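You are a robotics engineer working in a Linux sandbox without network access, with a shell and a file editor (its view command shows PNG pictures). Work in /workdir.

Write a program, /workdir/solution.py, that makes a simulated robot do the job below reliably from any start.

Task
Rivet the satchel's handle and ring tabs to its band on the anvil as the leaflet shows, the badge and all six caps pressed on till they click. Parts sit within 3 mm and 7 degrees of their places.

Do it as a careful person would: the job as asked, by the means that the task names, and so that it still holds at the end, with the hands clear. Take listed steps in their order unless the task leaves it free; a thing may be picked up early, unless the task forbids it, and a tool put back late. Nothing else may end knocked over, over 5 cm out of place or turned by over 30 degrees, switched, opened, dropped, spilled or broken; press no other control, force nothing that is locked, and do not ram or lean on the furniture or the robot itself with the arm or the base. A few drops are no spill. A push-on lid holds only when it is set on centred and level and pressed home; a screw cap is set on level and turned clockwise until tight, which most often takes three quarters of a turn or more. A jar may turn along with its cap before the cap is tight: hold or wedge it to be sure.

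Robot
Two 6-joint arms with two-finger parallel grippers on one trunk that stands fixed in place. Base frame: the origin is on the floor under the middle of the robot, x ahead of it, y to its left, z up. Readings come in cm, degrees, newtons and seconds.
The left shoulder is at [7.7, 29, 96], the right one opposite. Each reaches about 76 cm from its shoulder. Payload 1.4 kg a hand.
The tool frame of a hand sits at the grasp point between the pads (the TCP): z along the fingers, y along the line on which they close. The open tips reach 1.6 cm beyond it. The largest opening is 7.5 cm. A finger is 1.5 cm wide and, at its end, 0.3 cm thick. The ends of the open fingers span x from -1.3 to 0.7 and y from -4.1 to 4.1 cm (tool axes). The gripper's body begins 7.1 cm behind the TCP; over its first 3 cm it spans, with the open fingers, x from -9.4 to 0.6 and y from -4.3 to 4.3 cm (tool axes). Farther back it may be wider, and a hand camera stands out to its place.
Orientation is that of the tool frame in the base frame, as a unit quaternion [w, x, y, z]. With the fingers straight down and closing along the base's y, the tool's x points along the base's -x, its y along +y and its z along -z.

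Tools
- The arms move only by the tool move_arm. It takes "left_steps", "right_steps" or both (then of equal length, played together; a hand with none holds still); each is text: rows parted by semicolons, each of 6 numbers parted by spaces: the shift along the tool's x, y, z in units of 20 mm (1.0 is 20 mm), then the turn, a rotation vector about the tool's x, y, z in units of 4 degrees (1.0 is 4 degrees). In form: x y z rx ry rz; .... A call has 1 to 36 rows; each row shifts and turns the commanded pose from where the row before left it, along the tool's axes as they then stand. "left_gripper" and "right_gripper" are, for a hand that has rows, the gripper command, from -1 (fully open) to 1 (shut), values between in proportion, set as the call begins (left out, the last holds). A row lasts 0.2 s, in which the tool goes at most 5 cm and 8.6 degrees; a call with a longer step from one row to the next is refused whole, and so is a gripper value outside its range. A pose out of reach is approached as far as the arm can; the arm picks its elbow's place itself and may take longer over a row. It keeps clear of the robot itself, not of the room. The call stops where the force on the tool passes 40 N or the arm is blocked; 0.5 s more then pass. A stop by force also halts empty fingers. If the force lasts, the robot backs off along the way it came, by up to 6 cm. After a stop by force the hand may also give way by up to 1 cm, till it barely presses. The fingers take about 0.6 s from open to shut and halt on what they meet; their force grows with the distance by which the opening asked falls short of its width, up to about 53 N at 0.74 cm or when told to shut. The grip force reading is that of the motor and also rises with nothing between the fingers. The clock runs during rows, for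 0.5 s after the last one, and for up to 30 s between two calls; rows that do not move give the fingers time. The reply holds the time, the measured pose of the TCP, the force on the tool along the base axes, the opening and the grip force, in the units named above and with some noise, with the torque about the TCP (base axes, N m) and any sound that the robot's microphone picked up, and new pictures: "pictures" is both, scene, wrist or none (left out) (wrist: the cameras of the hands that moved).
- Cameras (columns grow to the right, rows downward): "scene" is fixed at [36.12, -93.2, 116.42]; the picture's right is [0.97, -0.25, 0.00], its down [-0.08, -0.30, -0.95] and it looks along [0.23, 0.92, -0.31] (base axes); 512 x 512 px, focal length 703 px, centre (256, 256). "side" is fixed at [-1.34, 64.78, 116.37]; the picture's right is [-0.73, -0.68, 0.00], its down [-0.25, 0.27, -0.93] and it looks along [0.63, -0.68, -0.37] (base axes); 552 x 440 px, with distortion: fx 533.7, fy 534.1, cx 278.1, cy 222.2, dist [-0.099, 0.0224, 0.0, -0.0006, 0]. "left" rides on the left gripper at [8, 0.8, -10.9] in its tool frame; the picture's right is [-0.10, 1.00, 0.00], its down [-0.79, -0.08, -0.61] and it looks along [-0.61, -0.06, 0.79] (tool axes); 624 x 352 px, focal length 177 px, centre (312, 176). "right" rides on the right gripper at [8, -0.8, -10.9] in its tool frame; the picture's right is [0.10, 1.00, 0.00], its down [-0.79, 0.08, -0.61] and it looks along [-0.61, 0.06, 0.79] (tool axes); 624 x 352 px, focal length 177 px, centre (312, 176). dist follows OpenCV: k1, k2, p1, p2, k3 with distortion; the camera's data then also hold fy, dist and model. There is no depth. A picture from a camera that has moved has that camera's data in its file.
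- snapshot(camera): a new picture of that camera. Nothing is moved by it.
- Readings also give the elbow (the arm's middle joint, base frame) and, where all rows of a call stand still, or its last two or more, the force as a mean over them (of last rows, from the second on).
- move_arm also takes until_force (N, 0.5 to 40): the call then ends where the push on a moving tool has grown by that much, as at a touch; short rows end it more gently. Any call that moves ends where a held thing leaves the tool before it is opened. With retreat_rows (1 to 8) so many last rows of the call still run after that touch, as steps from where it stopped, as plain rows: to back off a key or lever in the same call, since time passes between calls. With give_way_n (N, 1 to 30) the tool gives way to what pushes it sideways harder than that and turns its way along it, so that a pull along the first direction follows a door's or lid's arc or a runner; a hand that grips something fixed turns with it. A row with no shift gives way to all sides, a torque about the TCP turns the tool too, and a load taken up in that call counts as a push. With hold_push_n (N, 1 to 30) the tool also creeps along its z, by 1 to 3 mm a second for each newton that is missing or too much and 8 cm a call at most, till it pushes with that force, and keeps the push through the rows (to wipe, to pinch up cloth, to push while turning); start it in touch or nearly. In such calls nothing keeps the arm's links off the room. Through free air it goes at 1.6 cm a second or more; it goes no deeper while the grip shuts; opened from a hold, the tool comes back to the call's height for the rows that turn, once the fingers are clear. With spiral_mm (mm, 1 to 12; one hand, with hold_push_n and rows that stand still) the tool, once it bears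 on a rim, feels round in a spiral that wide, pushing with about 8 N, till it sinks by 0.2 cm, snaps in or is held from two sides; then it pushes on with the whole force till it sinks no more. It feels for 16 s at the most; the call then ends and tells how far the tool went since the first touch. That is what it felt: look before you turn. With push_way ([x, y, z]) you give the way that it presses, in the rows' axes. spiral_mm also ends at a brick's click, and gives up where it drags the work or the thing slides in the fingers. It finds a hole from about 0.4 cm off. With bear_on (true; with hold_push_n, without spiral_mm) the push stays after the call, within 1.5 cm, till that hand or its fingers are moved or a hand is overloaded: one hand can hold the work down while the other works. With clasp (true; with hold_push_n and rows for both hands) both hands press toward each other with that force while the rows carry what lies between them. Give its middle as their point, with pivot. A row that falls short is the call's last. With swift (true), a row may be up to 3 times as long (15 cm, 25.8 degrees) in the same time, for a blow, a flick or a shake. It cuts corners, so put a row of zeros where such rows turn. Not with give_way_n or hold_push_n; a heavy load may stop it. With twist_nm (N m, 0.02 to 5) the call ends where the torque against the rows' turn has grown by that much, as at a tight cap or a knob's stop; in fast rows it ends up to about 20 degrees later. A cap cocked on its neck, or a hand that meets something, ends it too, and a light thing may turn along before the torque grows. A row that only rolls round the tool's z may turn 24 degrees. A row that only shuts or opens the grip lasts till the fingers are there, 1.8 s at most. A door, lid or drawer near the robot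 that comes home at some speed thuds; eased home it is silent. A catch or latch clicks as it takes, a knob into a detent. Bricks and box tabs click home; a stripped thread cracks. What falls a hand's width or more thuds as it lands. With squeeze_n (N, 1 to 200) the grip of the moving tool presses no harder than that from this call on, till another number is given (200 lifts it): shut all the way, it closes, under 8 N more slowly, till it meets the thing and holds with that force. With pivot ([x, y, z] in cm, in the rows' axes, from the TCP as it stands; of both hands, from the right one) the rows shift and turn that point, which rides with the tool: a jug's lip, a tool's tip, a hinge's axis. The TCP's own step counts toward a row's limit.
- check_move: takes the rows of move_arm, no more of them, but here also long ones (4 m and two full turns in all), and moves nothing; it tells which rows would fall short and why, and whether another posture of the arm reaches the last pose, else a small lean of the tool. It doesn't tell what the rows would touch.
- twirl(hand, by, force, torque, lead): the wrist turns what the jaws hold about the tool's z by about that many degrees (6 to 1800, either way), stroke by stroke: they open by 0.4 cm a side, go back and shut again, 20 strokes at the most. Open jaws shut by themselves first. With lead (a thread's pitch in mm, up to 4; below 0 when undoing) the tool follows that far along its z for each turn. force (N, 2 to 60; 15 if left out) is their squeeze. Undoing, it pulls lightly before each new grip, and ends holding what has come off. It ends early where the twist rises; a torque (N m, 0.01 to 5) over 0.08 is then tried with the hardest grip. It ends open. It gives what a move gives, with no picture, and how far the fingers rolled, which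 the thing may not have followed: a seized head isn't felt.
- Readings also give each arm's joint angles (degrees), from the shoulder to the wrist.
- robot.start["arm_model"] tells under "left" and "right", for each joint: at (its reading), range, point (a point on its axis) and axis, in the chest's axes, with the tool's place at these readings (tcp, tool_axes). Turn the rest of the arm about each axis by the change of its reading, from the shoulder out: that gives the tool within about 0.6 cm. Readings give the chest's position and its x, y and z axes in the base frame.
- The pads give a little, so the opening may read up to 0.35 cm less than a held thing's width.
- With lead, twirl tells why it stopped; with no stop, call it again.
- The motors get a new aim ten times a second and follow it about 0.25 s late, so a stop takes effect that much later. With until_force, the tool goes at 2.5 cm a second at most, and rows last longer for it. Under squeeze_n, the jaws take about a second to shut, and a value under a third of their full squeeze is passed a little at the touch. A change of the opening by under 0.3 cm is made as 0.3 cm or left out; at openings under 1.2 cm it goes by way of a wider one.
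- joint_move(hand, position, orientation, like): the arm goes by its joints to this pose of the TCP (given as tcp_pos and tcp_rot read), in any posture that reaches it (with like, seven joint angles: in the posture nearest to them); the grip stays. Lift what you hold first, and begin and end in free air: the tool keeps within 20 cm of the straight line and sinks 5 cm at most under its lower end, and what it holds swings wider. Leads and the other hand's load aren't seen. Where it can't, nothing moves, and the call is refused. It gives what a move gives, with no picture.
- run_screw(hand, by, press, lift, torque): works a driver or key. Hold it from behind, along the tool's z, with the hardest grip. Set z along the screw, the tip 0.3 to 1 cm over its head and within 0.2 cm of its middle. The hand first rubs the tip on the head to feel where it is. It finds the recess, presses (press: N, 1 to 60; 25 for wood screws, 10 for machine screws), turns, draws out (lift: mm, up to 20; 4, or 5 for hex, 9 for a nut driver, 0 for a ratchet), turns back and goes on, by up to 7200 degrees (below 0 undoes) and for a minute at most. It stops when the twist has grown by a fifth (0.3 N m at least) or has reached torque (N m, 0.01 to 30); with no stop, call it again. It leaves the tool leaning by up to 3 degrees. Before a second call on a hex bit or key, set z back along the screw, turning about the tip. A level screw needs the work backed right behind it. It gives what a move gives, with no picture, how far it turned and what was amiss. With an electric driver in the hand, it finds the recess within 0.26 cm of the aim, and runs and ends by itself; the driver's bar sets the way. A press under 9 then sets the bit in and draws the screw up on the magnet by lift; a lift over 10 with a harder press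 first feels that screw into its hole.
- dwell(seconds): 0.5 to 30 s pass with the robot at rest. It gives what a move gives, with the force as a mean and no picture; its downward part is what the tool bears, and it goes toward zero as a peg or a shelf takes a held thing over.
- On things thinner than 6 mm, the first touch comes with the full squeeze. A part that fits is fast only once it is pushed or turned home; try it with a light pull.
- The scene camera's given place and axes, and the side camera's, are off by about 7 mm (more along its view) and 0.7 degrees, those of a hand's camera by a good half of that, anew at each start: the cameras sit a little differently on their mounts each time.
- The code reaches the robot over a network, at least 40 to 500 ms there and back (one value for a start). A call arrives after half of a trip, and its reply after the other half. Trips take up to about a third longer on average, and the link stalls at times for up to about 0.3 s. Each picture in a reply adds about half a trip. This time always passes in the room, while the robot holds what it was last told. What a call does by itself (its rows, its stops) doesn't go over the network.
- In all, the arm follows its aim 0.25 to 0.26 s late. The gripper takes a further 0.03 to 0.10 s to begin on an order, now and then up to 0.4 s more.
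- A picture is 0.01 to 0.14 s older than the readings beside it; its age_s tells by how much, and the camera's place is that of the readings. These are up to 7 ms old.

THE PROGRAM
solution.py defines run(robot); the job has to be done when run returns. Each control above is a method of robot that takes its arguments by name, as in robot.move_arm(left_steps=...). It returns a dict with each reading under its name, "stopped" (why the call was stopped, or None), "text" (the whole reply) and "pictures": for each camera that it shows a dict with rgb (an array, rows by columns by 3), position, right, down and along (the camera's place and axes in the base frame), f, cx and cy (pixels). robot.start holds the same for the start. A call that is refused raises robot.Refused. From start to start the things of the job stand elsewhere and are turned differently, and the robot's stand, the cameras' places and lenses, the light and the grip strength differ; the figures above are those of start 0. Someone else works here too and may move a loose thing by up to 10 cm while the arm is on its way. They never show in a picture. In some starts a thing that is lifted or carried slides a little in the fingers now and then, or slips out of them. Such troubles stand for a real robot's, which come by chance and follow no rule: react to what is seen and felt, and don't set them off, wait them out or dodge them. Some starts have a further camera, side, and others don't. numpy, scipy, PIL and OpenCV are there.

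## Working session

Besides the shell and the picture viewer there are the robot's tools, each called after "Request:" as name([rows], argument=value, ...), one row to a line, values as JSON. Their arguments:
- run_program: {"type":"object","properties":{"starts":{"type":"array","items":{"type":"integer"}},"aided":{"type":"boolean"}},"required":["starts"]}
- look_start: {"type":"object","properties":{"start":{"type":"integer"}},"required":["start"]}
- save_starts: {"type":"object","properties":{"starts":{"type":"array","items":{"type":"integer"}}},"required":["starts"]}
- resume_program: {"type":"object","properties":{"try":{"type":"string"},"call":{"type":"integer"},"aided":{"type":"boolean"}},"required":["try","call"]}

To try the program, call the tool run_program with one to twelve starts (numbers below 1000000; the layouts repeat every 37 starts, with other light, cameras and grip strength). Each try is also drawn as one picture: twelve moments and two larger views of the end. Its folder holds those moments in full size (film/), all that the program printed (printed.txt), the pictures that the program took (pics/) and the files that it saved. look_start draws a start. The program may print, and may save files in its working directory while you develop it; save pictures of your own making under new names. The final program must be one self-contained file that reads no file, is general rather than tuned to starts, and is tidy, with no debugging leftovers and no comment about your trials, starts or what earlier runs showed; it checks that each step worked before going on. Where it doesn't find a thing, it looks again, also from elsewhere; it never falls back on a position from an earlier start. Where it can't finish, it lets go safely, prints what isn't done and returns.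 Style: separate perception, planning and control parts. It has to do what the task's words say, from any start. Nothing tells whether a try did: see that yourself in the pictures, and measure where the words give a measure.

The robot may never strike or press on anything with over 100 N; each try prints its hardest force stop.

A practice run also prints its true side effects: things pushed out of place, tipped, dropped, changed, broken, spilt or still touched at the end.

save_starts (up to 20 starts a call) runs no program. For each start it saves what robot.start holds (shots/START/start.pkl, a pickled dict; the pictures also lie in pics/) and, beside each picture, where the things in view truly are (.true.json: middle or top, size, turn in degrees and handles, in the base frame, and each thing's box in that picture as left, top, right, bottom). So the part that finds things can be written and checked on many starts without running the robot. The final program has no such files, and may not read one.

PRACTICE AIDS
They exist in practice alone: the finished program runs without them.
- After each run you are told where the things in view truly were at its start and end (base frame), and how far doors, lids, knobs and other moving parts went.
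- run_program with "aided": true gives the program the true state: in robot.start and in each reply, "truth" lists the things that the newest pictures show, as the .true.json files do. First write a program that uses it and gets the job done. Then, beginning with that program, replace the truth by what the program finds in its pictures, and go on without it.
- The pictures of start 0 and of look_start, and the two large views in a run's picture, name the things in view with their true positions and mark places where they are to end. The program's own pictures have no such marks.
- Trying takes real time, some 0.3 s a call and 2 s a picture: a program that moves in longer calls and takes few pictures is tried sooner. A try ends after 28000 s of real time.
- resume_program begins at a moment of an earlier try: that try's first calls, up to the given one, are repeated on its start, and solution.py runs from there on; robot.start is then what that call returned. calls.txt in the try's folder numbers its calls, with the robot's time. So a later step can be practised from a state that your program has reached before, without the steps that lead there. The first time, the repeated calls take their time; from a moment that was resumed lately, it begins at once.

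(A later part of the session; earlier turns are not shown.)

View /workdir/tmp/a.png

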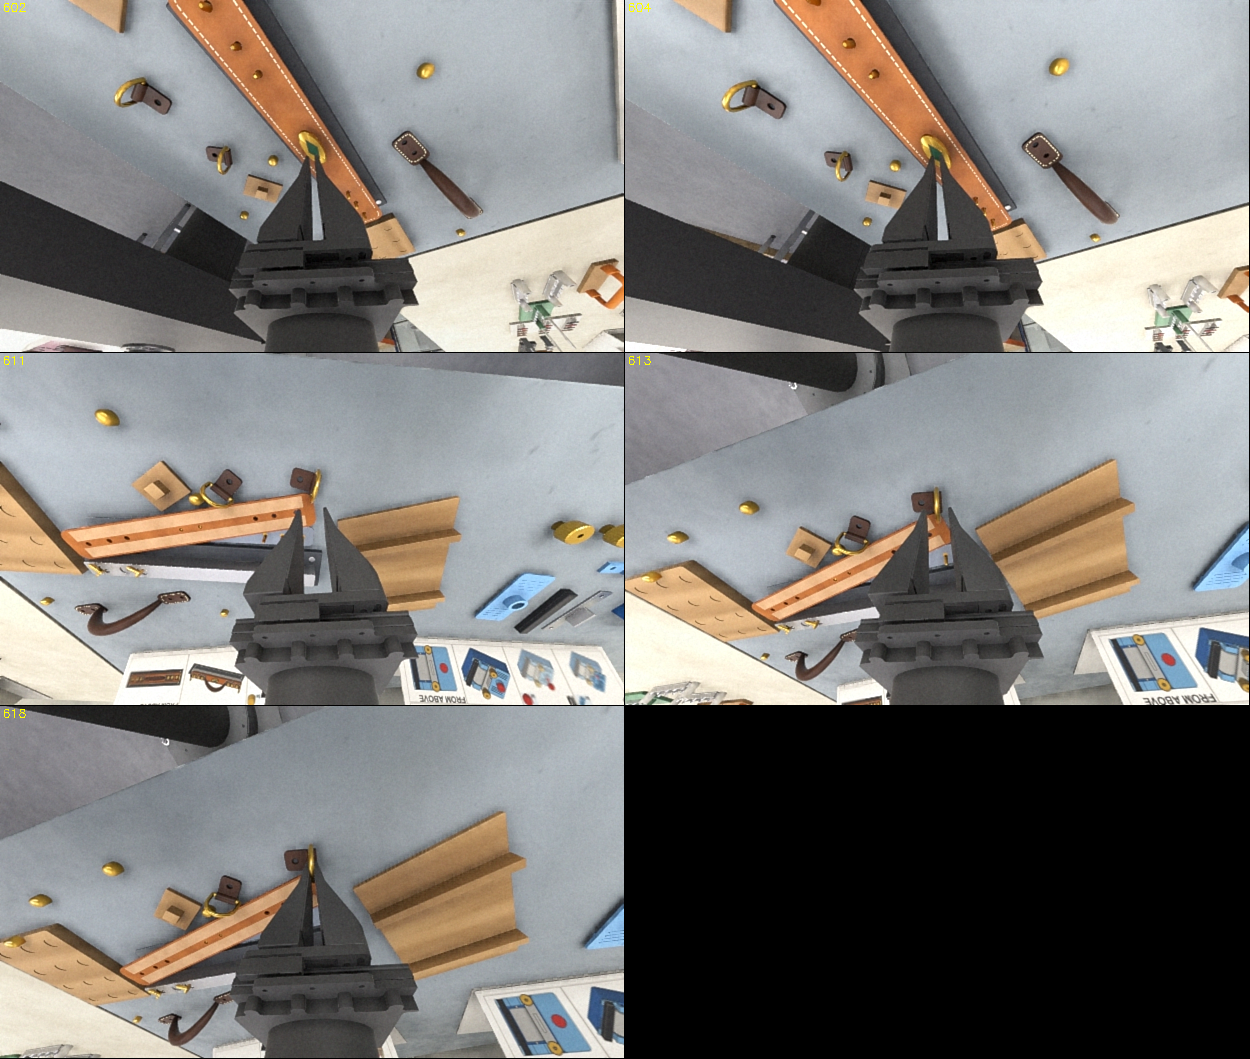

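```bash
cd /workdir && for d in runs/04[0-7]*/; do awk -v d=$(basename $d) '/^PUSH/{p=$0; sub(/.*\] /,"",p); print d, $2, p; f=1} f&&/on top|press/{print "     ",$0} /SNAP /{f=0}' $d/dev.txt; done | cut -c1-150 | head -150
```

```text
040_start13 badge r 44
         on top [-0.   -0.13  0.03] [ 0.03 -0.02  4.02] 0.37
         press 20 [-0.01 -0.13  0.14] [-0.86  0.39  0.07] []
         press 25 [ 0.   -0.1   0.01] [ 0.25 -0.22  2.06] []
         press 29 [-0.02 -0.06  0.03] [-0.59  0.6   0.91] []
         press 33 [-0.36 -0.04 -0.08] [-1.08  1.09  0.32] ['heard: snap']
040_start2 badge r 45
         on top [-0.07 -0.17 -0.02] [-1.11  0.66  3.42] 0.37
         on top [-0.12 -0.18 -0.01] [-0.92  0.64  2.96] 0.37
         on top [-0.09 -0.22 -0.04] [-0.48  0.31  4.25] 0.37
         on top [-0.01  0.02 -0.  ] [ 0.84 -0.52  4.4 ] 0.37
         press 20 [ 0.02  0.01 -0.07] [ 0.09 -0.82  2.28] ['heard: snap']
040_start3 badge r 46
         on top [-0.11 -0.08 -0.03] [ 0.46 -0.22  4.5 ] 0.32
         press 20 [0.03 0.05 0.03] [ 0.07 -0.2   2.44] []
         press 25 [-0.19  0.06 -0.04] [-1.15  1.25  0.37] ['heard: snap']
040_start8 badge r 39
         on top [-0.04 -0.01  0.12] [-0.03  0.12  4.98] 0.29
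         press 20 [0.02 0.03 0.03] [ 0.28 -0.39  2.97] []
         press 25 [0.03 0.06 0.04] [ 0.21 -0.23  2.25] []
         press 29 [-0.01  0.01 -0.07] [-0.33  0.01  1.56] ['heard: snap']
042_start16 badge r 46
         on top [0.07 0.07 0.06] [0.74 0.16 5.32] 0.36
         press 20 [-0.05  0.02 -0.1 ] [ 0.28 -0.2   2.18] ['heard: snap']
042_start16 cap r 40
         on top [0.41 0.21 3.34] [-0.53 -1.04 27.36] 1.43
         on top [0.5  0.32 3.33] [-1.16 -1.58 27.56] 1.43
         on top [0.46 0.31 3.3 ] [-0.8  -1.82 28.05] 1.43
         on top [0.35 0.3  3.22] [-0.46 -1.4  28.43] 1.43
         on top [0.41 0.37 3.31] [-1.21 -1.93 27.86] 1.43
         on top [0.25 0.28 3.2 ] [-0.31 -0.95 27.76] 1.43
         press 20 [0.16 0.13 0.32] [ 2.16  0.15 13.98] []
042_start25 badge r 58
         on top [-0.02  0.15  0.07] [-1.69 -1.03  3.8 ] 0.34
         press 20 [-0.03 -0.06  0.06] [-0.06  0.34  2.46] []
         press 25 [-0.11 -0.06 -0.06] [-2.03 -1.3   1.88] ['heard: snap']
042_start3 badge r 46
         on top [ 0.01  0.03 -0.  ] [ 0.62 -0.34  4.24] 0.32
         press 20 [0.02 0.01 0.03] [ 0.8  -0.91  2.93] []
         press 25 [0.05 0.06 0.02] [-0.47  0.44  1.24] []
         press 29 [ 0.08  0.07 -0.08] [-0.17 -0.32  2.51] ['heard: snap']
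042_start9 badge r 46
         on top [0.   0.02 0.03] [0.42 0.21 5.15] 0.32
         press 20 [-0.02 -0.08  0.02] [ 0.28 -0.21  2.65] []
         press 25 [ 0.02 -0.01  0.03] [0.28 0.14 2.64] []
         press 29 [-0.01  0.01 -0.1 ] [1.3  0.13 2.27] ['heard: snap']
045_start13 badge r 44
         on top [-0.01 -0.03 -0.01] [-0.39  0.77  4.17] 0.41
         press 20 [0.04 0.02 0.05] [-0.01 -0.29  2.65] []
         press 25 [ 0.06 -0.06  0.08] [-0.54  0.62  1.85] []
         press 29 [0.01 0.03 0.04] [-0.05  0.14  2.77] []
         press 33 [-0.06 -0.   -0.07] [-1.42  1.19  0.63] ['heard: snap']
045_start13 cap r 39
         on top [0.06 0.03 0.12] [0.25 0.03 4.9 ] 0.41
         press 20 [ 0.06 -0.02 -0.08] [-0.44  0.12  2.51] ['heard: snap']
045_start6 badge r 40
         on top [-0.03 -0.06  0.05] [-0.65  0.48  3.8 ] 0.34
         press 20 [0.03 0.04 0.02] [-0.3   0.43  2.29] []
         press 25 [0.01 0.01 0.02] [-0.66  0.74  1.9 ] []
         press 29 [0.04 0.   0.03] [ 0.45 -0.17  3.31] []
         press 33 [ 0.   -0.01 -0.07] [-0.3  -0.28  2.35] ['heard: snap']
045_start9 badge r 46
         on top [-0.05  0.16 -0.01] [0.26 0.06 4.92] 0.43
         on top [0.12 0.15 0.  ] [0.47 0.3  4.74] 0.43
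         on top [0.06 0.17 0.01] [-0.16  0.24  3.07] 0.43
         on top [0.07 0.16 0.  ] [-1.26  0.66  3.42] 0.43
         on top [0.07 0.12 0.  ] [1.43 0.59 6.28] 0.43
         press 20 [-0.13 -0.08  0.02] [-0.07 -0.05  2.42] []
         press 25 [-0.16 -0.08  0.02] [-1.23  0.31  1.93] []
         press 29 [-0.14 -0.08 -0.08] [-0.43  0.76  2.04] ['heard: snap']
046_start37 badge r 54
         on top [-0.08  0.06  0.08] [-1.6  -0.61  3.73] 0.35
         press 20 [-0.01  0.02  0.08] [0.12 0.37 2.52] []
         press 25 [ 0.02  0.02 -0.01] [-0.12  0.24  2.18] ['heard: snap']
046_start45 badge r 39
         on top [-0.08 -0.12  0.03] [ 0.49 -0.18  4.21] 0.37
         press 20 [ 0.02  0.01 -0.08] [-0.09 -0.03  1.64] ['heard: snap']
046_start65 badge r 54
         on top [0.05 0.14 0.13] [-0.53 -0.58  3.6 ] 0.26
         press 20 [-0.18  0.04  0.05] [-2.   -1.53  1.53] []
         press 25 [-0.17  0.04 -0.03] [-0.86 -1.06 -0.05] ['heard: snap']
047_start81 badge r 51
         on top [ 0.04  0.01 -0.04] [-1.53  0.78  4.06] 0.33
         press 20 [-0.11  0.   -0.05] [-1.54  0.52  2.2 ] ['heard: snap']
047_start82 badge r 39
         on top [ 0.01 -0.08  0.09] [-0.74  0.    4.58] 0.44
         press 20 [-0.35 -0.01 -0.08] [-1.04 -0.01  2.18] ['heard: snap']awk: fatal: cannot open file `runs/041_start0//dev.txt' for reading: No such file or directory
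awk: fatal: cannot open file `runs/041_start1//dev.txt' for reading: No such file or directory
awk: fatal: cannot open file `runs/044_start31//dev.txt' for reading: No such file or directory
```

```bash
cd /workdir && wc -l src/*.py && cat src/10_*.py src/30_*.py
```

```text
   177 src/10_geometry.py
   348 src/20_camera.py
   195 src/21_shapes.py
    74 src/22_parts.py
   366 src/23_find.py
    18 src/24_scene.py
    82 src/25_scene.py
   141 src/26_survey.py
   344 src/30_plan.py
   195 src/40_arm.py
   337 src/50_hands.py
   329 src/60_job.py
  2606 total
"""Rivets a satchel's handle and ring tabs to its band on the anvil.

The file has four parts: geometry, perception, planning and control; the job at the end ties
them together. Lengths are in cm, angles in degrees, and poses are 4 x 4 matrices.
"""
import collections
import contextlib
import functools
import heapq
import itertools

import cv2
import numpy as np
from scipy.linalg import block_diag
from scipy.spatial import ConvexHull
from scipy.spatial.transform import Rotation


class Trouble(Exception):
    """A step did not work, but may when it is tried again."""


# =============================================================================================
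# Geometry
# =============================================================================================

X, Y, Z = np.eye(3)


def norm(v):
    return np.linalg.norm(v, axis=-1)


def dot(a, b):
    return np.sum(a * b, -1)


def unit(v):
    return v / np.maximum(norm(v), 1e-12)[..., None]


def wrap(angle, period=360.0):
    return (angle + period / 2) % period - period / 2


def heading(v):
    return np.degrees(np.arctan2(v[1], v[0]))


def angle_between(a, b):
    return np.degrees(np.arctan2(norm(np.cross(a, b)), np.dot(a, b)))


def pose(place=(0, 0, 0), turn=(0, 0, 0)):
    """The pose with this origin and this rotation vector."""
    matrix = np.eye(4)
    matrix[:3, :3] = cv2.Rodrigues(np.radians(np.asarray(turn, float)))[0]
    matrix[:3, 3] = place
    return matrix


def frame(place, x, y, z):
    matrix = np.eye(4)
    matrix[:3] = np.column_stack([x, y, z, place])
    return matrix


def inverse(matrix):
    result = np.eye(4)
    result[:3, :3] = matrix[:3, :3].T
    result[:3, 3] = -matrix[:3, 3] @ matrix[:3, :3]
    return result


def apply(matrix, points):
    return np.asarray(points) @ matrix[:3, :3].T + matrix[:3, 3]


def turn_of(matrix):
    return Rotation.from_matrix(matrix[..., :3, :3]).as_rotvec(degrees=True)


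def tilt_of(matrix):
    return angle_between(matrix[:3, 2], Z)


def shifted(matrix, shift):
    return pose(shift) @ matrix


def nudged(matrix, twist):
    """The pose shifted by twist[:3] and turned about its own origin by twist[3:], in outer axes."""
    result = pose(turn=twist[3:]) @ matrix
    result[:3, 3] = matrix[:3, 3] + twist[:3]
    return result


def twist_between(start, end):
    """The twist that nudges start to end."""
    return np.r_[end[:3, 3] - start[:3, 3], turn_of(end @ inverse(start))]


def levelled(matrix, like):
    """The pose with the height and the tilt of another."""
    return nudged(like, twist_between(like, matrix) * [1, 1, 0, 0, 0, 1])


def pointing(place, yaw, tilt=0.0, lean=0.0):
    """A tool pose with the fingers down, tilted towards the heading yaw and leaning sideways."""
    return pose(place, yaw * Z) @ pose(turn=-lean * X) @ pose(turn=(180 - tilt) * Y)


class Kinematics:
    """The joints of one arm, as its readings describe them."""

    LIMITS = np.array([[-148, 173], [-88, 118], [14, 175], [-88, 88], [2, 178], [-118, 118]])
    SHOULDER, UPPER_ARM, FOREARM, WRIST, FLANGE = 2.0, 26.4, (24.5, 6.0), 7.4, (4.4, 16.63)
    LEDGE = (9.5, -10.3)  # the x and z of its edge, from the arm's base

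    def __init__(self, hand, chest):
        self.sign = 1 if hand == "right" else -1
        self.base = np.asarray(chest) + [6.0, -30.0 * self.sign, 0]

    def chain(self, joints):
        """The tool's pose, and each joint's axis and a point on it."""
        links = [((0, 0, 0), self.sign * Z, 0), (self.SHOULDER * X, Y, 0),
                 (self.UPPER_ARM * Z, Y, 90), ((self.FOREARM[0], 0, self.FOREARM[1]), Y, 90),
                 (-self.WRIST * Z, -self.sign * X, 90), ((0, 0, 0), -self.sign * Z, 0)]
        link, axes, points = pose(self.base), [], []
        for (offset, axis, zero), angle in zip(links, joints):
            link = link @ pose(offset, axis * (angle - zero))
            axes.append(link[:3, :3] @ axis)
            points.append(link[:3, 3])
        tool = link @ pose((-self.FLANGE[0], 0, -self.FLANGE[1]), 180 * Y)
        return tool, np.array(axes), np.array(points)

    def tool(self, joints):
        return self.chain(joints)[0]

    def joints(self, tool):
        """The joint angles for one or many tool poses; with the arm stretched out if too far."""
        x, _, z, place = np.moveaxis(tool[..., :3, :], -1, 0)
        wrist = place - self.FLANGE[0] * x - self.FLANGE[1] * z - self.base
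        swing = np.arctan2(wrist[..., 1], wrist[..., 0])
        out = np.stack([np.cos(swing), np.sin(swing), 0 * swing], -1)
        pitch = np.arctan2(dot(z, out), z[..., 2]) % (2 * np.pi)
        lean = np.arcsin(np.clip(z[..., 1] * out[..., 0] - z[..., 0] * out[..., 1], -1, 1))
        back = np.cos(pitch)[..., None] * out - np.sin(pitch)[..., None] * Z
        roll = np.arctan2(dot(np.cross(back, x), z), dot(back, x))
        u = dot(wrist, out) - self.SHOULDER - self.WRIST * np.sin(pitch)
        v = wrist[..., 2] - self.WRIST * np.cos(pitch)
        a, b = self.UPPER_ARM, np.hypot(*self.FOREARM)
        bend = np.arccos(np.clip((u * u + v * v - a * a - b * b) / (2 * a * b), -1, 1))
        lift = np.arctan2(u, v) - np.arctan2(b * np.sin(bend), a + b * np.cos(bend))
        elbow = bend + np.arctan2(self.FOREARM[1], self.FOREARM[0])
        return np.degrees(np.stack([self.sign * swing, lift, elbow, pitch - lift - elbow,
                                    np.pi / 2 - self.sign * lean, self.sign * roll], -1))

    def margins(self, joints):
        """How far each joint is from its limits."""
        return np.minimum(joints - self.LIMITS[:, 0], self.LIMITS[:, 1] - joints)

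    def trunk_gap(self, tool):
        """How far the camera, the gripper and the fingers are from the ledge at the trunk's front."""
        balls = np.array([(8.8, -0.8 * self.sign, -12.2, 1), (-4.2, 0, -8.3, 1), (-1, 0, -1.4, 1)])
        beyond = balls @ tool[..., [0, 2], :].swapaxes(-1, -2) - self.base[[0, 2]] - self.LEDGE
        return np.min(norm(np.maximum(beyond, 0)) + np.minimum(beyond.max(-1), 0) - [2, 8.3, 3.6], -1)

    def loads(self, joints):
        """The torque of the arm's own weight on each joint, in N m."""
        tool, axes, points = self.chain(joints)
        masses = np.array([0, 1.2, 1.0, 0.45, 0.4, 0.7])
        centres = np.array([points[0], points[1:3].mean(0), points[2:4].mean(0), points[3],
                            points[4], points[4] + 7 * tool[:3, 2]])
        beyond = np.triu(np.ones((6, 6))) * masses
        levers = beyond @ centres - beyond.sum(1)[:, None] * points
        return 0.0981 * (axes[:, 1] * levers[:, 0] - axes[:, 0] * levers[:, 1])


# =============================================================================================
# Planning
# =============================================================================================

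TIP_CORNERS = np.array([-0.52, 0.7])  # the x of the two corners of a finger's tip
ALL_ROUND = range(0, 360, 15)

# The places from which the right hand surveys the table, each with its yaw, tilt and lean; the
# left hand takes their mirror images.
TOUR = [((30, -20, 96), 20, 0, 0), ((40, -10, 92), 10, 0, 0), ((48, -13, 89), 20, 14, 0), ((42, -10, 87), 70, 5, 0),
        ((43, -28, 88), 75, 5, 0), ((36, -18, 90), 30, 0, 24), ((36, -16, 89), 20, 0, -24), ((38, -17, 88), -45, 0, 0),
        ((26, -12, 88), 0, -8, 0), ((28, -30, 88), -10, 0, 0)]
PARKED = ((24, -42, 98), -20, 0, 0)


def station(eye, place, yaw, tilt, lean):
    """A pose that is given for the right hand, for this eye's hand."""
    side = eye.kinematics.sign
    return pointing(np.multiply(place, (1, side, 1)), yaw * side, tilt, lean * side)


class Slot:
    """The place of one part: along the anvil, above its top, and the slots on whose parts it is
    centred. The badge and the caps stand proud of their places until they are pressed."""

    def __init__(self, shape, along, height, yaws, anchors=()):
        self.shape, self.along, self.yaws, self.anchors = shape, along, yaws, anchors
        self.proud = {BADGE: 0.14, CAP: 0.15}.get(shape, 0)
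        self.height = height + self.proud
        self.ends = np.outer((-1, 1), X) * {STRIP: 12.1, BAND: 12.1, HANDLE: 9.6, BADGE: 1.1}.get(shape, 0)
        self.part, self.done = None, False

    def __str__(self):
        return "the %s at %.1f cm from the anvil's middle" % (self.shape.name, self.along)

    def goals(self, scene):
        return [scene.on_anvil(self.along, self.height, yaw) for yaw in self.yaws]

    def home(self, scene, near):
        """The goal that is turned most like a given pose, centred on the anchors as they stand."""
        goal = max(self.goals(scene), key=lambda goal: goal[:3, 0] @ near[:3, 0])
        if not self.anchors:
            return goal
        offsets = np.array([slot.part.place - scene.on_anvil(slot.along)[:3, 3] for slot in self.anchors])
        levers = np.array([slot.along - self.along for slot in self.anchors])
        turn = np.degrees(levers @ offsets @ scene.anvil.pose[:3, 1] / max(levers @ levers, 1))
        return nudged(goal, np.r_[offsets.mean(0)[:2], 0, 0, 0, turn])


def leaflet_steps():
    """The slots in the order of the leaflet; those of one list are checked together."""
    posts = [Slot(POST, along, -DIMPLE_DEPTH, ALL_ROUND) for along in POST_PLACES]
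    on_band = STRIP_THICKNESS + BAND_THICKNESS
    band = Slot(BAND, 0, STRIP_THICKNESS, (0, 180), posts)
    singles = [Slot(STRIP, 0, 0, (0, 180), posts), band, Slot(BADGE, 0, on_band, (0, 180), [band]),
               Slot(TAB, POST_PLACES[5], on_band, [0], posts[5:]), Slot(TAB, POST_PLACES[0], on_band, [180], posts[:1]),
               Slot(HANDLE, 0, on_band, (0, 180), posts[1:5]),
               *(Slot(CAP, post.along, on_band + FOOT_THICKNESS, ALL_ROUND, [post]) for post in posts[::-1])]
    return [posts[:2:-1], posts[:3], *([slot] for slot in singles)]


class Grasp:
    """A pose of the fingers on a part, the width that they hold, and how far they open for it."""

    def __init__(self, fingers, width, opening, cost=0.0):
        self.fingers, self.width, self.opening, self.cost = fingers, width, opening, cost
        self.point_in_part = apply(fingers, FINGER_END * Z)


def pinch(point, yaw, tilt, pad_x, pad_height=0.0, lean=0.0):
    """The pose of fingers that have this point of their pads at the given point."""
    return pointing(point, yaw, tilt, lean) @ pose((-pad_x, 0, pad_height - FINGER_END))


def corner_drop(pad_x, tilt):
    """How far the lowest corner of tilted fingertips is below this point of their ends."""
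    return np.max((TIP_CORNERS - pad_x) * np.sin(np.radians(tilt)))


def pinch_down_to(level, along, yaw, tilt, lean=0.0, pad_x=None):
    """The pose of fingers whose lowest corner is on this level, beside the given x."""
    pad_x = np.interp(tilt, (-15, 5), (0.0, 0.35)) if pad_x is None else pad_x
    return pinch((along, 0, level + corner_drop(pad_x, tilt)), yaw, tilt, pad_x, 0, lean)


def tilt_cost(tilt):
    return ((tilt - 5) / 30) ** 2 + max(tilt - 45, -20 - tilt, 0) / 3


@functools.cache
def grasps_of(shape):
    """The ways to hold a part for putting it in its place."""
    tilts = np.r_[-34, -30:51:5, 53]
    if shape is POST:
        return [Grasp(pinch_down_to(level, 0, yaw, tilt), 0.36, 1.8, cost + tilt_cost(tilt))
                for yaw in ALL_ROUND for tilt in tilts for level, cost in ((0.75, 0), (1.05, 5))]
    if shape is CAP:
        return ([Grasp(pinch_down_to(0.14, 0, yaw, tilt), 1.14, 2.3, tilt_cost(tilt))
                 for yaw in ALL_ROUND for tilt in tilts]
                + [Grasp(pinch_down_to(0.1, 0, yaw, tilt, 0, pad_x), 1.14, 1.9, 3 + tilt_cost(tilt))
                   for yaw in ALL_ROUND for tilt, pad_x in ((20, -0.4), (30, -0.15), (40, 0.05))])
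    if shape in (STRIP, BAND):
        width = np.ptp(shape.corners[:, 1])
        overhanging = [(-0.45 - 0.03 * abs(lean), lean, abs(lean) / 2) for lean in (0, -7, 7, -14, 14)]
        return [Grasp(pinch_down_to(level, along, yaw, tilt, lean), width, width + 1.4,
                      cost + tilt_cost(tilt) + max(tilt - 30, 0) / 5 + (along / 5) ** 2)
                for yaw in (0, 180) for tilt in tilts[4:-1] for along in np.arange(-11, 11.1)
                for level, lean, cost in [*overhanging, (0.0, 0, 25)]]
    if shape is HANDLE:
        return [Grasp(pinch((0, 0, 4.46), yaw, tilt, 0, 0.9, lean), 1.72, 3.6, tilt_cost(tilt) + (lean / 20) ** 2)
                for yaw in (0, 180) for tilt in tilts for lean in np.arange(-60, 61, 7.5)]
    if shape is TAB:
        return ([Grasp(pinch((RING, 0, 1.7), yaw, tilt, 0.1), 0.34, 1.8, tilt_cost(tilt))
                 for yaw in (-90, 90) for tilt in tilts]
                + [Grasp(pinch_down_to(0.45, RING, yaw, tilt), 3.0, 4.4, 1 + tilt_cost(tilt))
                   for yaw in (0, 180) for tilt in tilts])
    return [Grasp(pinch_down_to(0.27, 0, yaw, tilt, 0, np.interp(tilt, (-15, 15), (-0.37, 0.55))),
                  width, width + 1.4, cost + tilt_cost(tilt))
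            for yaws, width, cost in (((0, 180), 1.76, 0), ((-90, 90), 3.92, 3)) for yaw in yaws for tilt in tilts]


def fallen_grasps(body, turns=(-90, 90)):
    """The ways to hold a fallen post or cap by its head; unless other turns are given, across the
    head, for turning it about its y axis."""
    middle = apply(body.pose, (0, 0, POST_HEAD / 2 if body.shape is POST else 0.42))
    rise = middle[2] - max(apply(body.pose, body.shape.corners)[:, 2].min(), TABLE) - 0.12
    grasps = []
    for turn, tilt in itertools.product(turns, range(-33, 52, 6)):
        pad_x = np.interp(tilt, (-27, 45), (0.05, 0.3))
        pad_height = (rise - corner_drop(pad_x, tilt)) / np.cos(np.radians(tilt))
        fingers = pinch(middle, heading(body.pose[:3, 1]) + turn, tilt, pad_x, pad_height)
        grasps.append(Grasp(inverse(body.pose) @ fingers, 1.12, 2.2, (wrap(turn, 90) / 15) ** 2))
    return grasps


@functools.cache
def pushes_on(shape):
    """The ways to set the fingertips on the top of a part."""
    top = shape.corners[:, 2].max() * Z
    return [Grasp(pinch(top, yaw, tilt, np.interp(tilt, (4, 16), (0.1, 0.6))), 0.3, 0.3, (tilt / 10) ** 2)
            for yaw in ALL_ROUND for tilt in range(0, 49, 4)]


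def clearance(shape, placed, obstacles):
    """The least gap between a shape at a pose and the obstacles, up to 1.5 cm."""
    edges = apply(placed, shape.edges)
    gap = 1.5
    for body in obstacles:
        near = edges[norm(edges - apply(body.pose, body.shape.middle)) < body.shape.radius + 1.5]
        if len(near):
            gap = min(gap, body.shape.distance(apply(inverse(body.pose), near)),
                      shape.distance(apply(inverse(placed) @ body.pose, body.shape.edges)))
    return gap


def clearance_above(shape, placed, obstacles):
    """As clearance, also on the way down to that pose."""
    return min(clearance(shape, shifted(placed, rise * Z), obstacles) for rise in (0, 1.3, 3))


class Transfer:
    """One carry of a part: the hand, its grasp, and the poses at which it takes and leaves the part."""

    def __init__(self, eye, grasp, start, goal, cost):
        self.eye, self.grasp, self.start, self.goal, self.cost = eye, grasp, start, goal, cost


class Planner:
    """Chooses hands, grasps, stopovers and viewpoints that suit the arms and keep clear of things."""

    FRONT, BACK, LEFT = -20, 19, 34  # how far the table is free, in the frame of the bench

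    def __init__(self, scene, eyes):
        self.scene, self.eyes = scene, eyes

    def strain(self, eye, fingers):
        """How awkward each of these poses is for the arm; infinite where it is out of reach."""
        kinematics, corners = eye.kinematics, gripper(2.0).outermost
        heights = fingers[..., 2, :3] @ corners.T + fingers[..., 2, 3:] - TABLE
        free = np.all(heights > np.interp(FINGER_END - corners[:, 2], (0, 6), (-0.15, 0.45)), -1)
        fingers, costs = fingers[free], np.where(free, 0.0, np.inf)
        for rise in (0, 2.5):
            joints = kinematics.joints(shifted(fingers, rise * Z - eye.errors[16:])) - eye.errors[:6]
            room = kinematics.margins(joints) - [5, 5, 7, 4, 4, 4]
            tight = np.maximum(1 - room / [15, 15, 49, 15, 15, 15], 0) ** 2 @ [1, 1, 3.8, 1, 1, 1]
            folded = np.sum(np.maximum((joints[:, [0, 2]] - [60, 135]) / 12, 0) ** 2, -1)
            gap = kinematics.trunk_gap(shifted(fingers, rise * Z))
            near_trunk = 4 * np.maximum(1 - gap / 4, 0) ** 2
            costs[free] += np.where((room.min(-1) > 0) & (gap > 0.5), tight + folded + near_trunk, np.inf)
        fingers = inverse(self.scene.bench) @ fingers
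        x, y, z = np.moveaxis(fingers[:, :3, :3] @ corners.T + fingers[:, :3, 3:], 1, 0)
        costs[free] += 2 * np.maximum(x - self.BACK - 0.3 * z, 0).max(-1) + 0.2 * np.maximum(y - self.LEFT - z, 0).max(-1)
        return costs

    def strains(self, eye, places, holds, place_costs=0):
        """The strain of each hold on a part at each of these poses."""
        batches = np.array_split(np.reshape(places, (-1, 1, 4, 4)), len(places) * len(holds) // 5000 + 1)
        return np.vstack([self.strain(eye, batch @ holds) for batch in batches]) + np.reshape(place_costs, (-1, 1))

    def transfers(self, start, goals, grasps, obstacles, goal_costs=0):
        """Yields the ways to carry a part from start to one of the goals, about the best first."""
        crowdings = {}

        def crowding(fingers, opening):
            key = opening, fingers.round(2).tobytes()
            if key not in crowdings:
                gap = clearance_above(gripper(round(opening, 1)), fingers, obstacles)
                crowdings[key] = 6 * max(1 - gap / 0.6, 0) ** 2 + 20 * (gap < 0.02) if gap > -0.15 else np.inf
            return crowdings[key]

        @functools.cache
        def blindness(eye, grasp):
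            cameras = [shifted(start @ grasp.fingers @ inverse(eye.grip), rise * Z)[:3, 3] for rise in (1.2, 3)]
            spot = apply(start, [grasp.point_in_part])
            return sum(3 * any(body.shape.hides(body.pose, camera, spot, 0.3)[0] for body in obstacles
                               if body.shape in (HANDLE, TAB, ANVIL, BADGE, BAND, STRIP)) for camera in cameras)

        options = []
        holds = np.array([grasp.fingers for grasp in grasps])
        for eye in self.eyes:
            costs = self.strain(eye, start @ holds) + [grasp.cost for grasp in grasps]
            usable = np.flatnonzero(np.isfinite(costs))
            costs = costs[usable] + self.strains(eye, goals, holds[usable], goal_costs)
            options += [(costs[k, j], eye, grasps[usable[j]], goals[k]) for k, j in np.argwhere(np.isfinite(costs))]
        options.sort(key=lambda option: option[0])
        waiting = []
        for cost, eye, grasp, goal in options:
            while waiting and waiting[-1].cost <= cost:
                yield waiting.pop()
            cost += crowding(start @ grasp.fingers, grasp.opening)
            if np.isfinite(cost):
                cost += crowding(goal @ grasp.fingers, grasp.width + 0.3) + blindness(eye, grasp)
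            if np.isfinite(cost):
                waiting = sorted([*waiting, Transfer(eye, grasp, start, goal, cost)], key=lambda transfer: -transfer.cost)
        yield from reversed(waiting)

    def prospects(self, starts, goals, grasps, goal_costs=0):
        """The cost of the best transfer from each of the starts, leaving obstacles aside."""
        holds = np.array([grasp.fingers for grasp in grasps])
        return np.min([(self.strains(eye, starts, holds) + [grasp.cost for grasp in grasps]
                        + self.strains(eye, goals, holds, goal_costs).min(0, initial=np.inf)).min(1)
                       for eye in self.eyes], 0)

    def free_spots(self, body, count=6):
        """Places on the bare table in front of the anvil, apart from each other, with the most room round them."""
        spots = apply(self.scene.bench, [(-x, y, 0) for x in range(6, 17, 2) for y in range(-18, 19, 2)])
        others = np.vstack([apply(other.pose, other.shape.edges) for other in self.scene.standing(body)])
        room = np.array([min(norm((others - spot)[:, :2]).min(), 6) for spot in spots]) - 0.01 * norm(spots - body.place)
        chosen = []
        for _ in range(count):
            chosen.append(spots[room.argmax()])
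            room[norm(spots - chosen[-1]) < 7] = -np.inf
        return chosen

    def rests(self, body, tilts=(0,), drops=(0,)):
        """Poses in which a part can be let go, and their costs, which grow from tilt to tilt: on the
        bare table or, for the long flat parts, across the block, where their ends can be taken again."""
        poses, costs = [], []
        blocks = [other for other in self.scene.fixtures if other.shape is BLOCK and body.shape in (STRIP, BAND)]
        others = self.scene.standing(body, *blocks)
        flats = ([block.pose @ pose((0, y, BLOCK_TOP), yaw * Z)
                  for block in blocks for y in (0, -4, 4) for yaw in (0, -15, 15, 180, 165, 195)]
                 or [pose(spot, yaw * Z) for spot in self.free_spots(body) for yaw in ALL_ROUND])
        for flat in flats:
            front = apply(inverse(self.scene.bench) @ flat, body.shape.corners)[:, 0].min()
            gap = clearance(body.shape, flat, others)
            if gap > 0.15 if blocks else gap > 1.0 and front > self.FRONT:
                for tilt, drop in itertools.product(tilts, drops):
                    turn = pose(turn=tilt * Y)
                    poses.append(flat @ shifted(turn, (drop - apply(turn, body.shape.corners)[:, 2].min()) * Z))
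                    costs.append(0.5 * tilts.index(tilt) ** 2 + 3 * drop)
        return poses, costs

    def deliveries(self, body, goals):
        """Yields the ways to carry an upright part straight to one of the goals."""
        return self.transfers(body.pose, goals, grasps_of(body.shape), self.scene.standing(body))

    def stopovers(self, body, goals):
        """Yields the ways to carry a part to a place from which it gets to one of the goals more easily."""
        rests, _ = self.rests(body)
        grasps = grasps_of(body.shape)
        return self.transfers(body.pose, rests, grasps, self.scene.standing(body), self.prospects(rests, goals, grasps))

    def returns(self, body, start, grasps):
        """Yields the ways to put a part back where it came from, or else on the bare table."""
        rests, costs = self.rests(body)
        return self.transfers(start, [body.berth, *rests], grasps, self.scene.standing(body), [-3, *costs])

    def rightings(self, body, detour_cost):
        """Yields the ways to turn a fallen post or cap onto its base or, if it stands on its top,
        onto its side, and the ways to lay it where that is done more easily."""
        tilt, obstacles = tilt_of(body.pose), self.scene.standing(body)
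        rests, costs = self.rests(body, (90, 96, 99, 102) if tilt > 140 else (0, 12, 24, 34), (0.05, 0.25, 0.6))
        spins = [Body(body.shape, body.pose @ pose(turn=spin * Z)) for spin in (range(0, 180, 15) if tilt > 170 else [0])]
        options = [self.transfers(spun.pose, rests, fallen_grasps(spun), obstacles, costs) for spun in spins]
        layings, _ = self.rests(body, [tilt], [0.05])
        grasps = fallen_grasps(body, range(0, 360, 18) if body.shape is CAP else (-90, 90, -70, 70, -110, 110))
        detours = self.prospects(layings, rests, fallen_grasps(body), costs) + detour_cost
        return heapq.merge(*options, self.transfers(body.pose, layings, grasps, obstacles, detours), key=lambda t: t.cost)

    def access(self, body, obstacles):
        """The cost of taking an upright part up and setting it down again among these obstacles."""
        return next((transfer.cost for transfer in self.transfers(body.pose, [body.pose], grasps_of(body.shape), obstacles)),
                    np.inf)

    def needs_moving(self, body, finished):
        """Whether a tab or cap lies where the bodies of the finished work would cover it or wall it
        in, or has fallen and so needs room all round."""
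        spots = abs(apply(inverse(self.scene.anvil.pose) @ body.pose, body.shape.edges))[:, :2]
        if np.all(spots < (15.5, 3.0), 1).any() or tilt_of(body.pose) > 35:
            return True
        fixtures = self.scene.fixtures
        return body.shape is CAP and self.access(body, fixtures + finished) > max(self.access(body, fixtures) + 6, 12)

    def sweep_places(self):
        """Places from whose near views the whole table round the anvil is seen."""
        return [apply(self.scene.bench, (x, y, 0)) for x, y in (
            (-12, 22), (10, 22), (10, 8), (-12, 8), (-12, -8), (10, -8), (10, -24), (-12, -24))]

    def lookout(self, place):
        """The point over a place at which to look so that the hand keeps above whatever may be there."""
        height = 5.5 if self.scene.lacks_tall() else 1.5
        return np.r_[place[:2], max(TABLE + height, level_at(place, self.scene.supports()) + 0.5)]

    def view_poses(self, eye, place, apart_from, along, extra_cost):
        """Yields poses from which a camera sees a place closely, from other sides than the given
        views, and rather along this direction."""
        stances = list(itertools.product(ALL_ROUND, range(-20, 51, 10), (-6, -2, 1.5, 3.5, 6), (0, 4)))
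        poses = np.array([pose(place, yaw * Z) @ pointing((beyond, 0, 4.6 - 0.02 * tilt + rise), 0, tilt)
                          for yaw, tilt, beyond, rise in stances])
        cameras = poses @ inverse(eye.grip)
        sights = place - cameras[:, :3, 3]
        costs = extra_cost + self.strain(eye, poses) + (norm(sights) / 9) ** 2 + 4 * unit(sights)[:, 2] ** 2
        costs += [0.3 * max(-tilt, tilt - 40, 0) + max(-beyond, 0) for _, tilt, beyond, _ in stances]
        costs -= 20 * unit(sights) @ along
        costs[dot(unit(sights), cameras[:, :3, 2]) < 0.82] = np.inf
        for view in apart_from:
            costs += 8 * np.maximum(unit(sights * [1, 1, 0]) @ unit((place - view.camera[:3, 3]) * [1, 1, 0]), 0) ** 2
        obstacles = self.scene.standing()
        for k in np.argsort(costs):
            if np.isfinite(costs[k]) and clearance_above(LOOKING_HAND, poses[k], obstacles) > 1.2:
                yield costs[k], eye, poses[k]
```

```bash
cd /workdir && cat src/40_*.py
```

```text
# =============================================================================================
# Control
# =============================================================================================


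class Arm:
    """Moves one arm. Targets are true poses of the fingers; aims are poses as the motors read them."""

    COMPLIANCE = np.array([0.65, 0.65, 0.67, 4.9, 4.7, 4.7])  # degrees per N m
    BACKLASH = np.array([0.11, 0, 0, 0, 0, 0])  # of the joints that no weight holds to one side

    def __init__(self, robot, hand):
        self.robot, self.hand = robot, hand
        self.eye = Eye(hand, robot.start)
        self.kinematics = self.eye.kinematics
        self.drift = np.zeros(6)  # the slack of the joints in the latest picture
        self.joints = self.kinematics.joints(read_tool(robot.start, hand))
        self.snaps = 0
        self.note(robot.start)
        self.aim = self.kinematics.tool(self.joints)
        self.lead = np.eye(4)  # from the aim, as it is counted here, to what the motors are really told

    def note(self, reply):
        self.reply = reply
        motors = self.kinematics.joints(read_tool(reply, self.hand))
        self.eye.lash = np.clip(self.joints - motors, -self.BACKLASH, self.BACKLASH)
        self.joints = motors + self.eye.lash
        self.opening = reply[self.hand + "_grip_width"]
        self.force = np.array(reply.get(self.hand + "_mean force", reply[self.hand + "_ft_force"]))
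        self.snaps += any(line.startswith("heard") and ("snap" in line or "click" in line)
                          for line in reply.get("text", "").splitlines())

    @property
    def fingers(self):
        return self.eye.fingers(self.joints + self.drift)

    def command(self, target):
        """The aim at which an arm without friction would have its fingers at the target."""
        return self.kinematics.tool(self.eye.joints_for(target) - self.drift)

    def row(self, aim):
        """The row that takes the aim there, rounded as the robot rounds it."""
        step = inverse(self.aim) @ aim
        shift, turn = step[:3, 3].round(2), turn_of(step).round(2)
        if max(norm(shift), norm(turn)) < 0.025:
            return "0 0 0 0 0 0"
        self.aim = self.aim @ pose(shift, turn)
        return " ".join("%g" % value for value in np.r_[shift / 2, turn / 4])

    def play(self, aims, rest=2, opening=None, look=False, **options):
        """Plays the aims, one a row, and rests for some rows; tells whether all were played."""
        aims = [*aims, *[aims[-1] if aims else self.aim] * rest]
        if opening is not None:
            options[self.hand + "_gripper"] = float(np.clip(1 - opening / 3.75, -1, 1))
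        for first in range(0, len(aims), 36):
            if look and first + 36 >= len(aims):
                options["pictures"] = "wrist"
            start = self.aim
            options[self.hand + "_steps"] = ";".join(self.row(aim) for aim in aims[first:first + 36])
            try:
                self.note(self.robot.move_arm(**options))
            except self.robot.Refused as refusal:
                self.aim = start
                raise Trouble("a move was refused: %s" % refusal)
            if self.reply["stopped"] or "out of reach" in self.reply["text"]:
                self.aim = self.kinematics.tool(self.joints)
                if self.reply["stopped"]:  # the motors are now told just this pose
                    self.aim = inverse(self.lead) @ self.aim
                return False
        return True

    def recount(self, twist):
        """Counts the aim as lying elsewhere by this twist, so that later moves end less far by it."""
        aim = nudged(self.aim, twist)
        self.lead, self.aim = self.lead @ self.aim @ inverse(aim), aim

    def follow(self, gain):
        """Counts the aim as being nearer to where the arm is, so that later moves make up for its lag."""
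        self.recount(gain * twist_between(self.aim, self.kinematics.tool(self.joints)))

    def line(self, start, end, pace=1.0):
        """Aims that lead from start to end in a straight line; pace is in cm a row."""
        twist = twist_between(start, end)
        count = int(max(norm(twist[:3]) / pace, norm(twist[3:]) / 7.5)) + 1
        return [nudged(start, twist * (k + 1) / count) for k in range(count)]

    def raised(self, aim, floor, corners):
        """The aim lifted until these corners of the tool frame are above the floor, drawn in if
        that is out of reach, and kept off the trunk."""
        lowest = apply(self.eye.fingers(self.kinematics.joints(aim)), corners)[:, 2].min()
        aim = shifted(aim, max(floor - lowest, 0) * Z)
        inward = unit((self.kinematics.base - aim[:3, 3]) * [1, 1, 0])
        for _ in range(40):
            if self.kinematics.joints(aim)[2] < 30:
                aim = shifted(aim, 0.25 * inward)
            elif self.kinematics.trunk_gap(aim) < 2:
                aim = shifted(aim, (0.25, 0, 0.15))
            else:
                break
        return aim

    def route(self, start, end, floor, corners):
        """Aims that lead up, across with all joints turning evenly, and down."""
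        twist = twist_between(start, end)
        if norm(twist[:2]) < 1.5 and norm(twist[3:]) < 8:
            return self.line(start, end)
        first, last = self.kinematics.joints(start), self.kinematics.joints(end)
        count = int(max(norm(twist[:3]) / 3, norm(twist[3:]) / 6, abs(last - first).max() / 6)) + 2
        across = [self.raised(self.kinematics.tool(joints), floor, corners) for joints in np.linspace(first, last, count)]
        aims = self.line(start, across[0], 2.0) + across[:1]
        for aim in across[1:] + across[-1:]:
            aims += self.line(aims[-1], aim, 4.5)
        return aims + self.line(aims[-1], end, 1.5)

    def travel(self, target, floor, corners, **options):
        """Goes to the target by way of the floor; the fingers open or shut only once they are up there."""
        up = self.raised(self.aim, floor, corners)
        if abs(options.get("opening", self.opening) - self.opening) > 0.5 and up[2, 3] > self.aim[2, 3] + 1:
            self.play(self.line(self.aim, up, 2.0), rest=0)
        if not self.play(self.route(self.aim, self.command(target), floor, corners), **options):
            print('TRAVEL', said(self))  #D
            raise Trouble("the %s arm was stopped on its way" % self.hand)

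    def can_travel(self, targets, floor, corners):
        """Whether the robot would let the arm travel to these targets, one after the other."""
        start, rows = self.aim, []
        for target in targets:
            aims = self.route(self.aim, self.command(target), floor, corners)
            rows += [self.row(aims[k]) for k in np.unique(np.linspace(0, len(aims) - 1, 14).round().astype(int))]
        self.aim = start
        text = self.robot.check_move(**{self.hand + "_steps": ";".join(rows)})["text"]
        if "short" in text: print('  refused', self.hand, text[:150])  #D
        return "short" not in text

    def reach(self, target, gain=0.0, pace=0.5, **options):
        """Goes straight to the target, making up for this share of the present lag."""
        self.follow(gain)
        return self.play(self.line(self.aim, self.command(target), pace), **options)

    def settle(self, target, across, height=0.08, tries=8):
        """Shifts about until the fingertips are near their place at the target, or meet something;
        returns how far they are from there."""
        for attempt in range(tries + 1):
            error = apply(self.fingers, FINGER_END * Z) - apply(target, FINGER_END * Z)
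            slack = 1 + 0.1 * attempt
            near = norm(error[:2]) < across * slack and abs(error[2]) < height * slack
            if near or attempt == tries or norm(self.force) > 7:
                return norm(error)
            self.reach(target, 0.5)

    def lift(self, height):
        """Goes up, and also forward if the trunk is in the way."""
        if not self.play(self.line(self.aim, shifted(self.aim, height * Z), 0.5)) and "body" in self.reply["text"]:
            self.play(self.line(self.aim, shifted(self.aim, (5, 0, height)), 0.5))

    def grip(self, opening, squeeze=200, **options):
        """Shuts or opens the fingers and gives them time."""
        self.play([], rest=8 if opening == 0 else 4, opening=opening, squeeze_n=squeeze, **options)

    def pushing(self, target, point, force):
        """The aim at which the fingers stay at the target while they push down on a point."""
        joints = self.eye.joints_for(target) - self.drift
        _, axes, pivots = self.kinematics.chain(joints)
        torques = np.cross(axes, point - self.eye.errors[16:] - pivots) @ (-0.01 * force * Z)
        return self.kinematics.tool(joints + self.COMPLIANCE * torques)

    def touch(self, target, point, force, clear=0.3, **options):
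        """Hops onto the target and leans lightly on a point there. The aim hops much higher than
        the fingers do, as friction holds them back both ways. Tells whether that went smoothly."""
        top, above, down = (self.command(shifted(target, height * Z)) for height in (clear + 1.1, clear, 0))
        rise = shifted(self.aim, max(top[2, 3] - self.aim[2, 3], 0) * Z)
        return self.play([*self.line(self.aim, rise, 0.8), *self.line(rise, top, 0.5), *self.line(top, above, 0.6),
                          *self.line(above, down, 0.2), *self.line(down, self.pushing(target, point, force), 0.3)],
                         **options)

    def press(self, target, point, force):
        """Leans on a point, pushes briefly with this force and eases off; tells whether it snapped."""
        snaps, aims = self.snaps, [self.aim]
        for each in (*np.arange(3, min(force, 20), 3), force, force, force / 2, force / 4, 2):
            aims += self.line(aims[-1], self.pushing(target, point, each), 3.5)
        self.play(aims[1:], squeeze_n=200)
        print('   press', force, self.fingers[:3, 3] - target[:3, 3], self.force, said(self))  #D
        return self.snaps > snaps

    def allow_for(self, error):
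        """Makes later moves end less far by this twist, as far as it is level and small."""
        limits = np.array([0.2, 0.2, 0, 0, 0, 0.6])
        self.recount(np.clip(error, -limits, limits))

    def view(self):
        if self.hand not in self.reply["pictures"]:
            self.play([], rest=1, look=True)
        return View(self.eye, self.reply)
```

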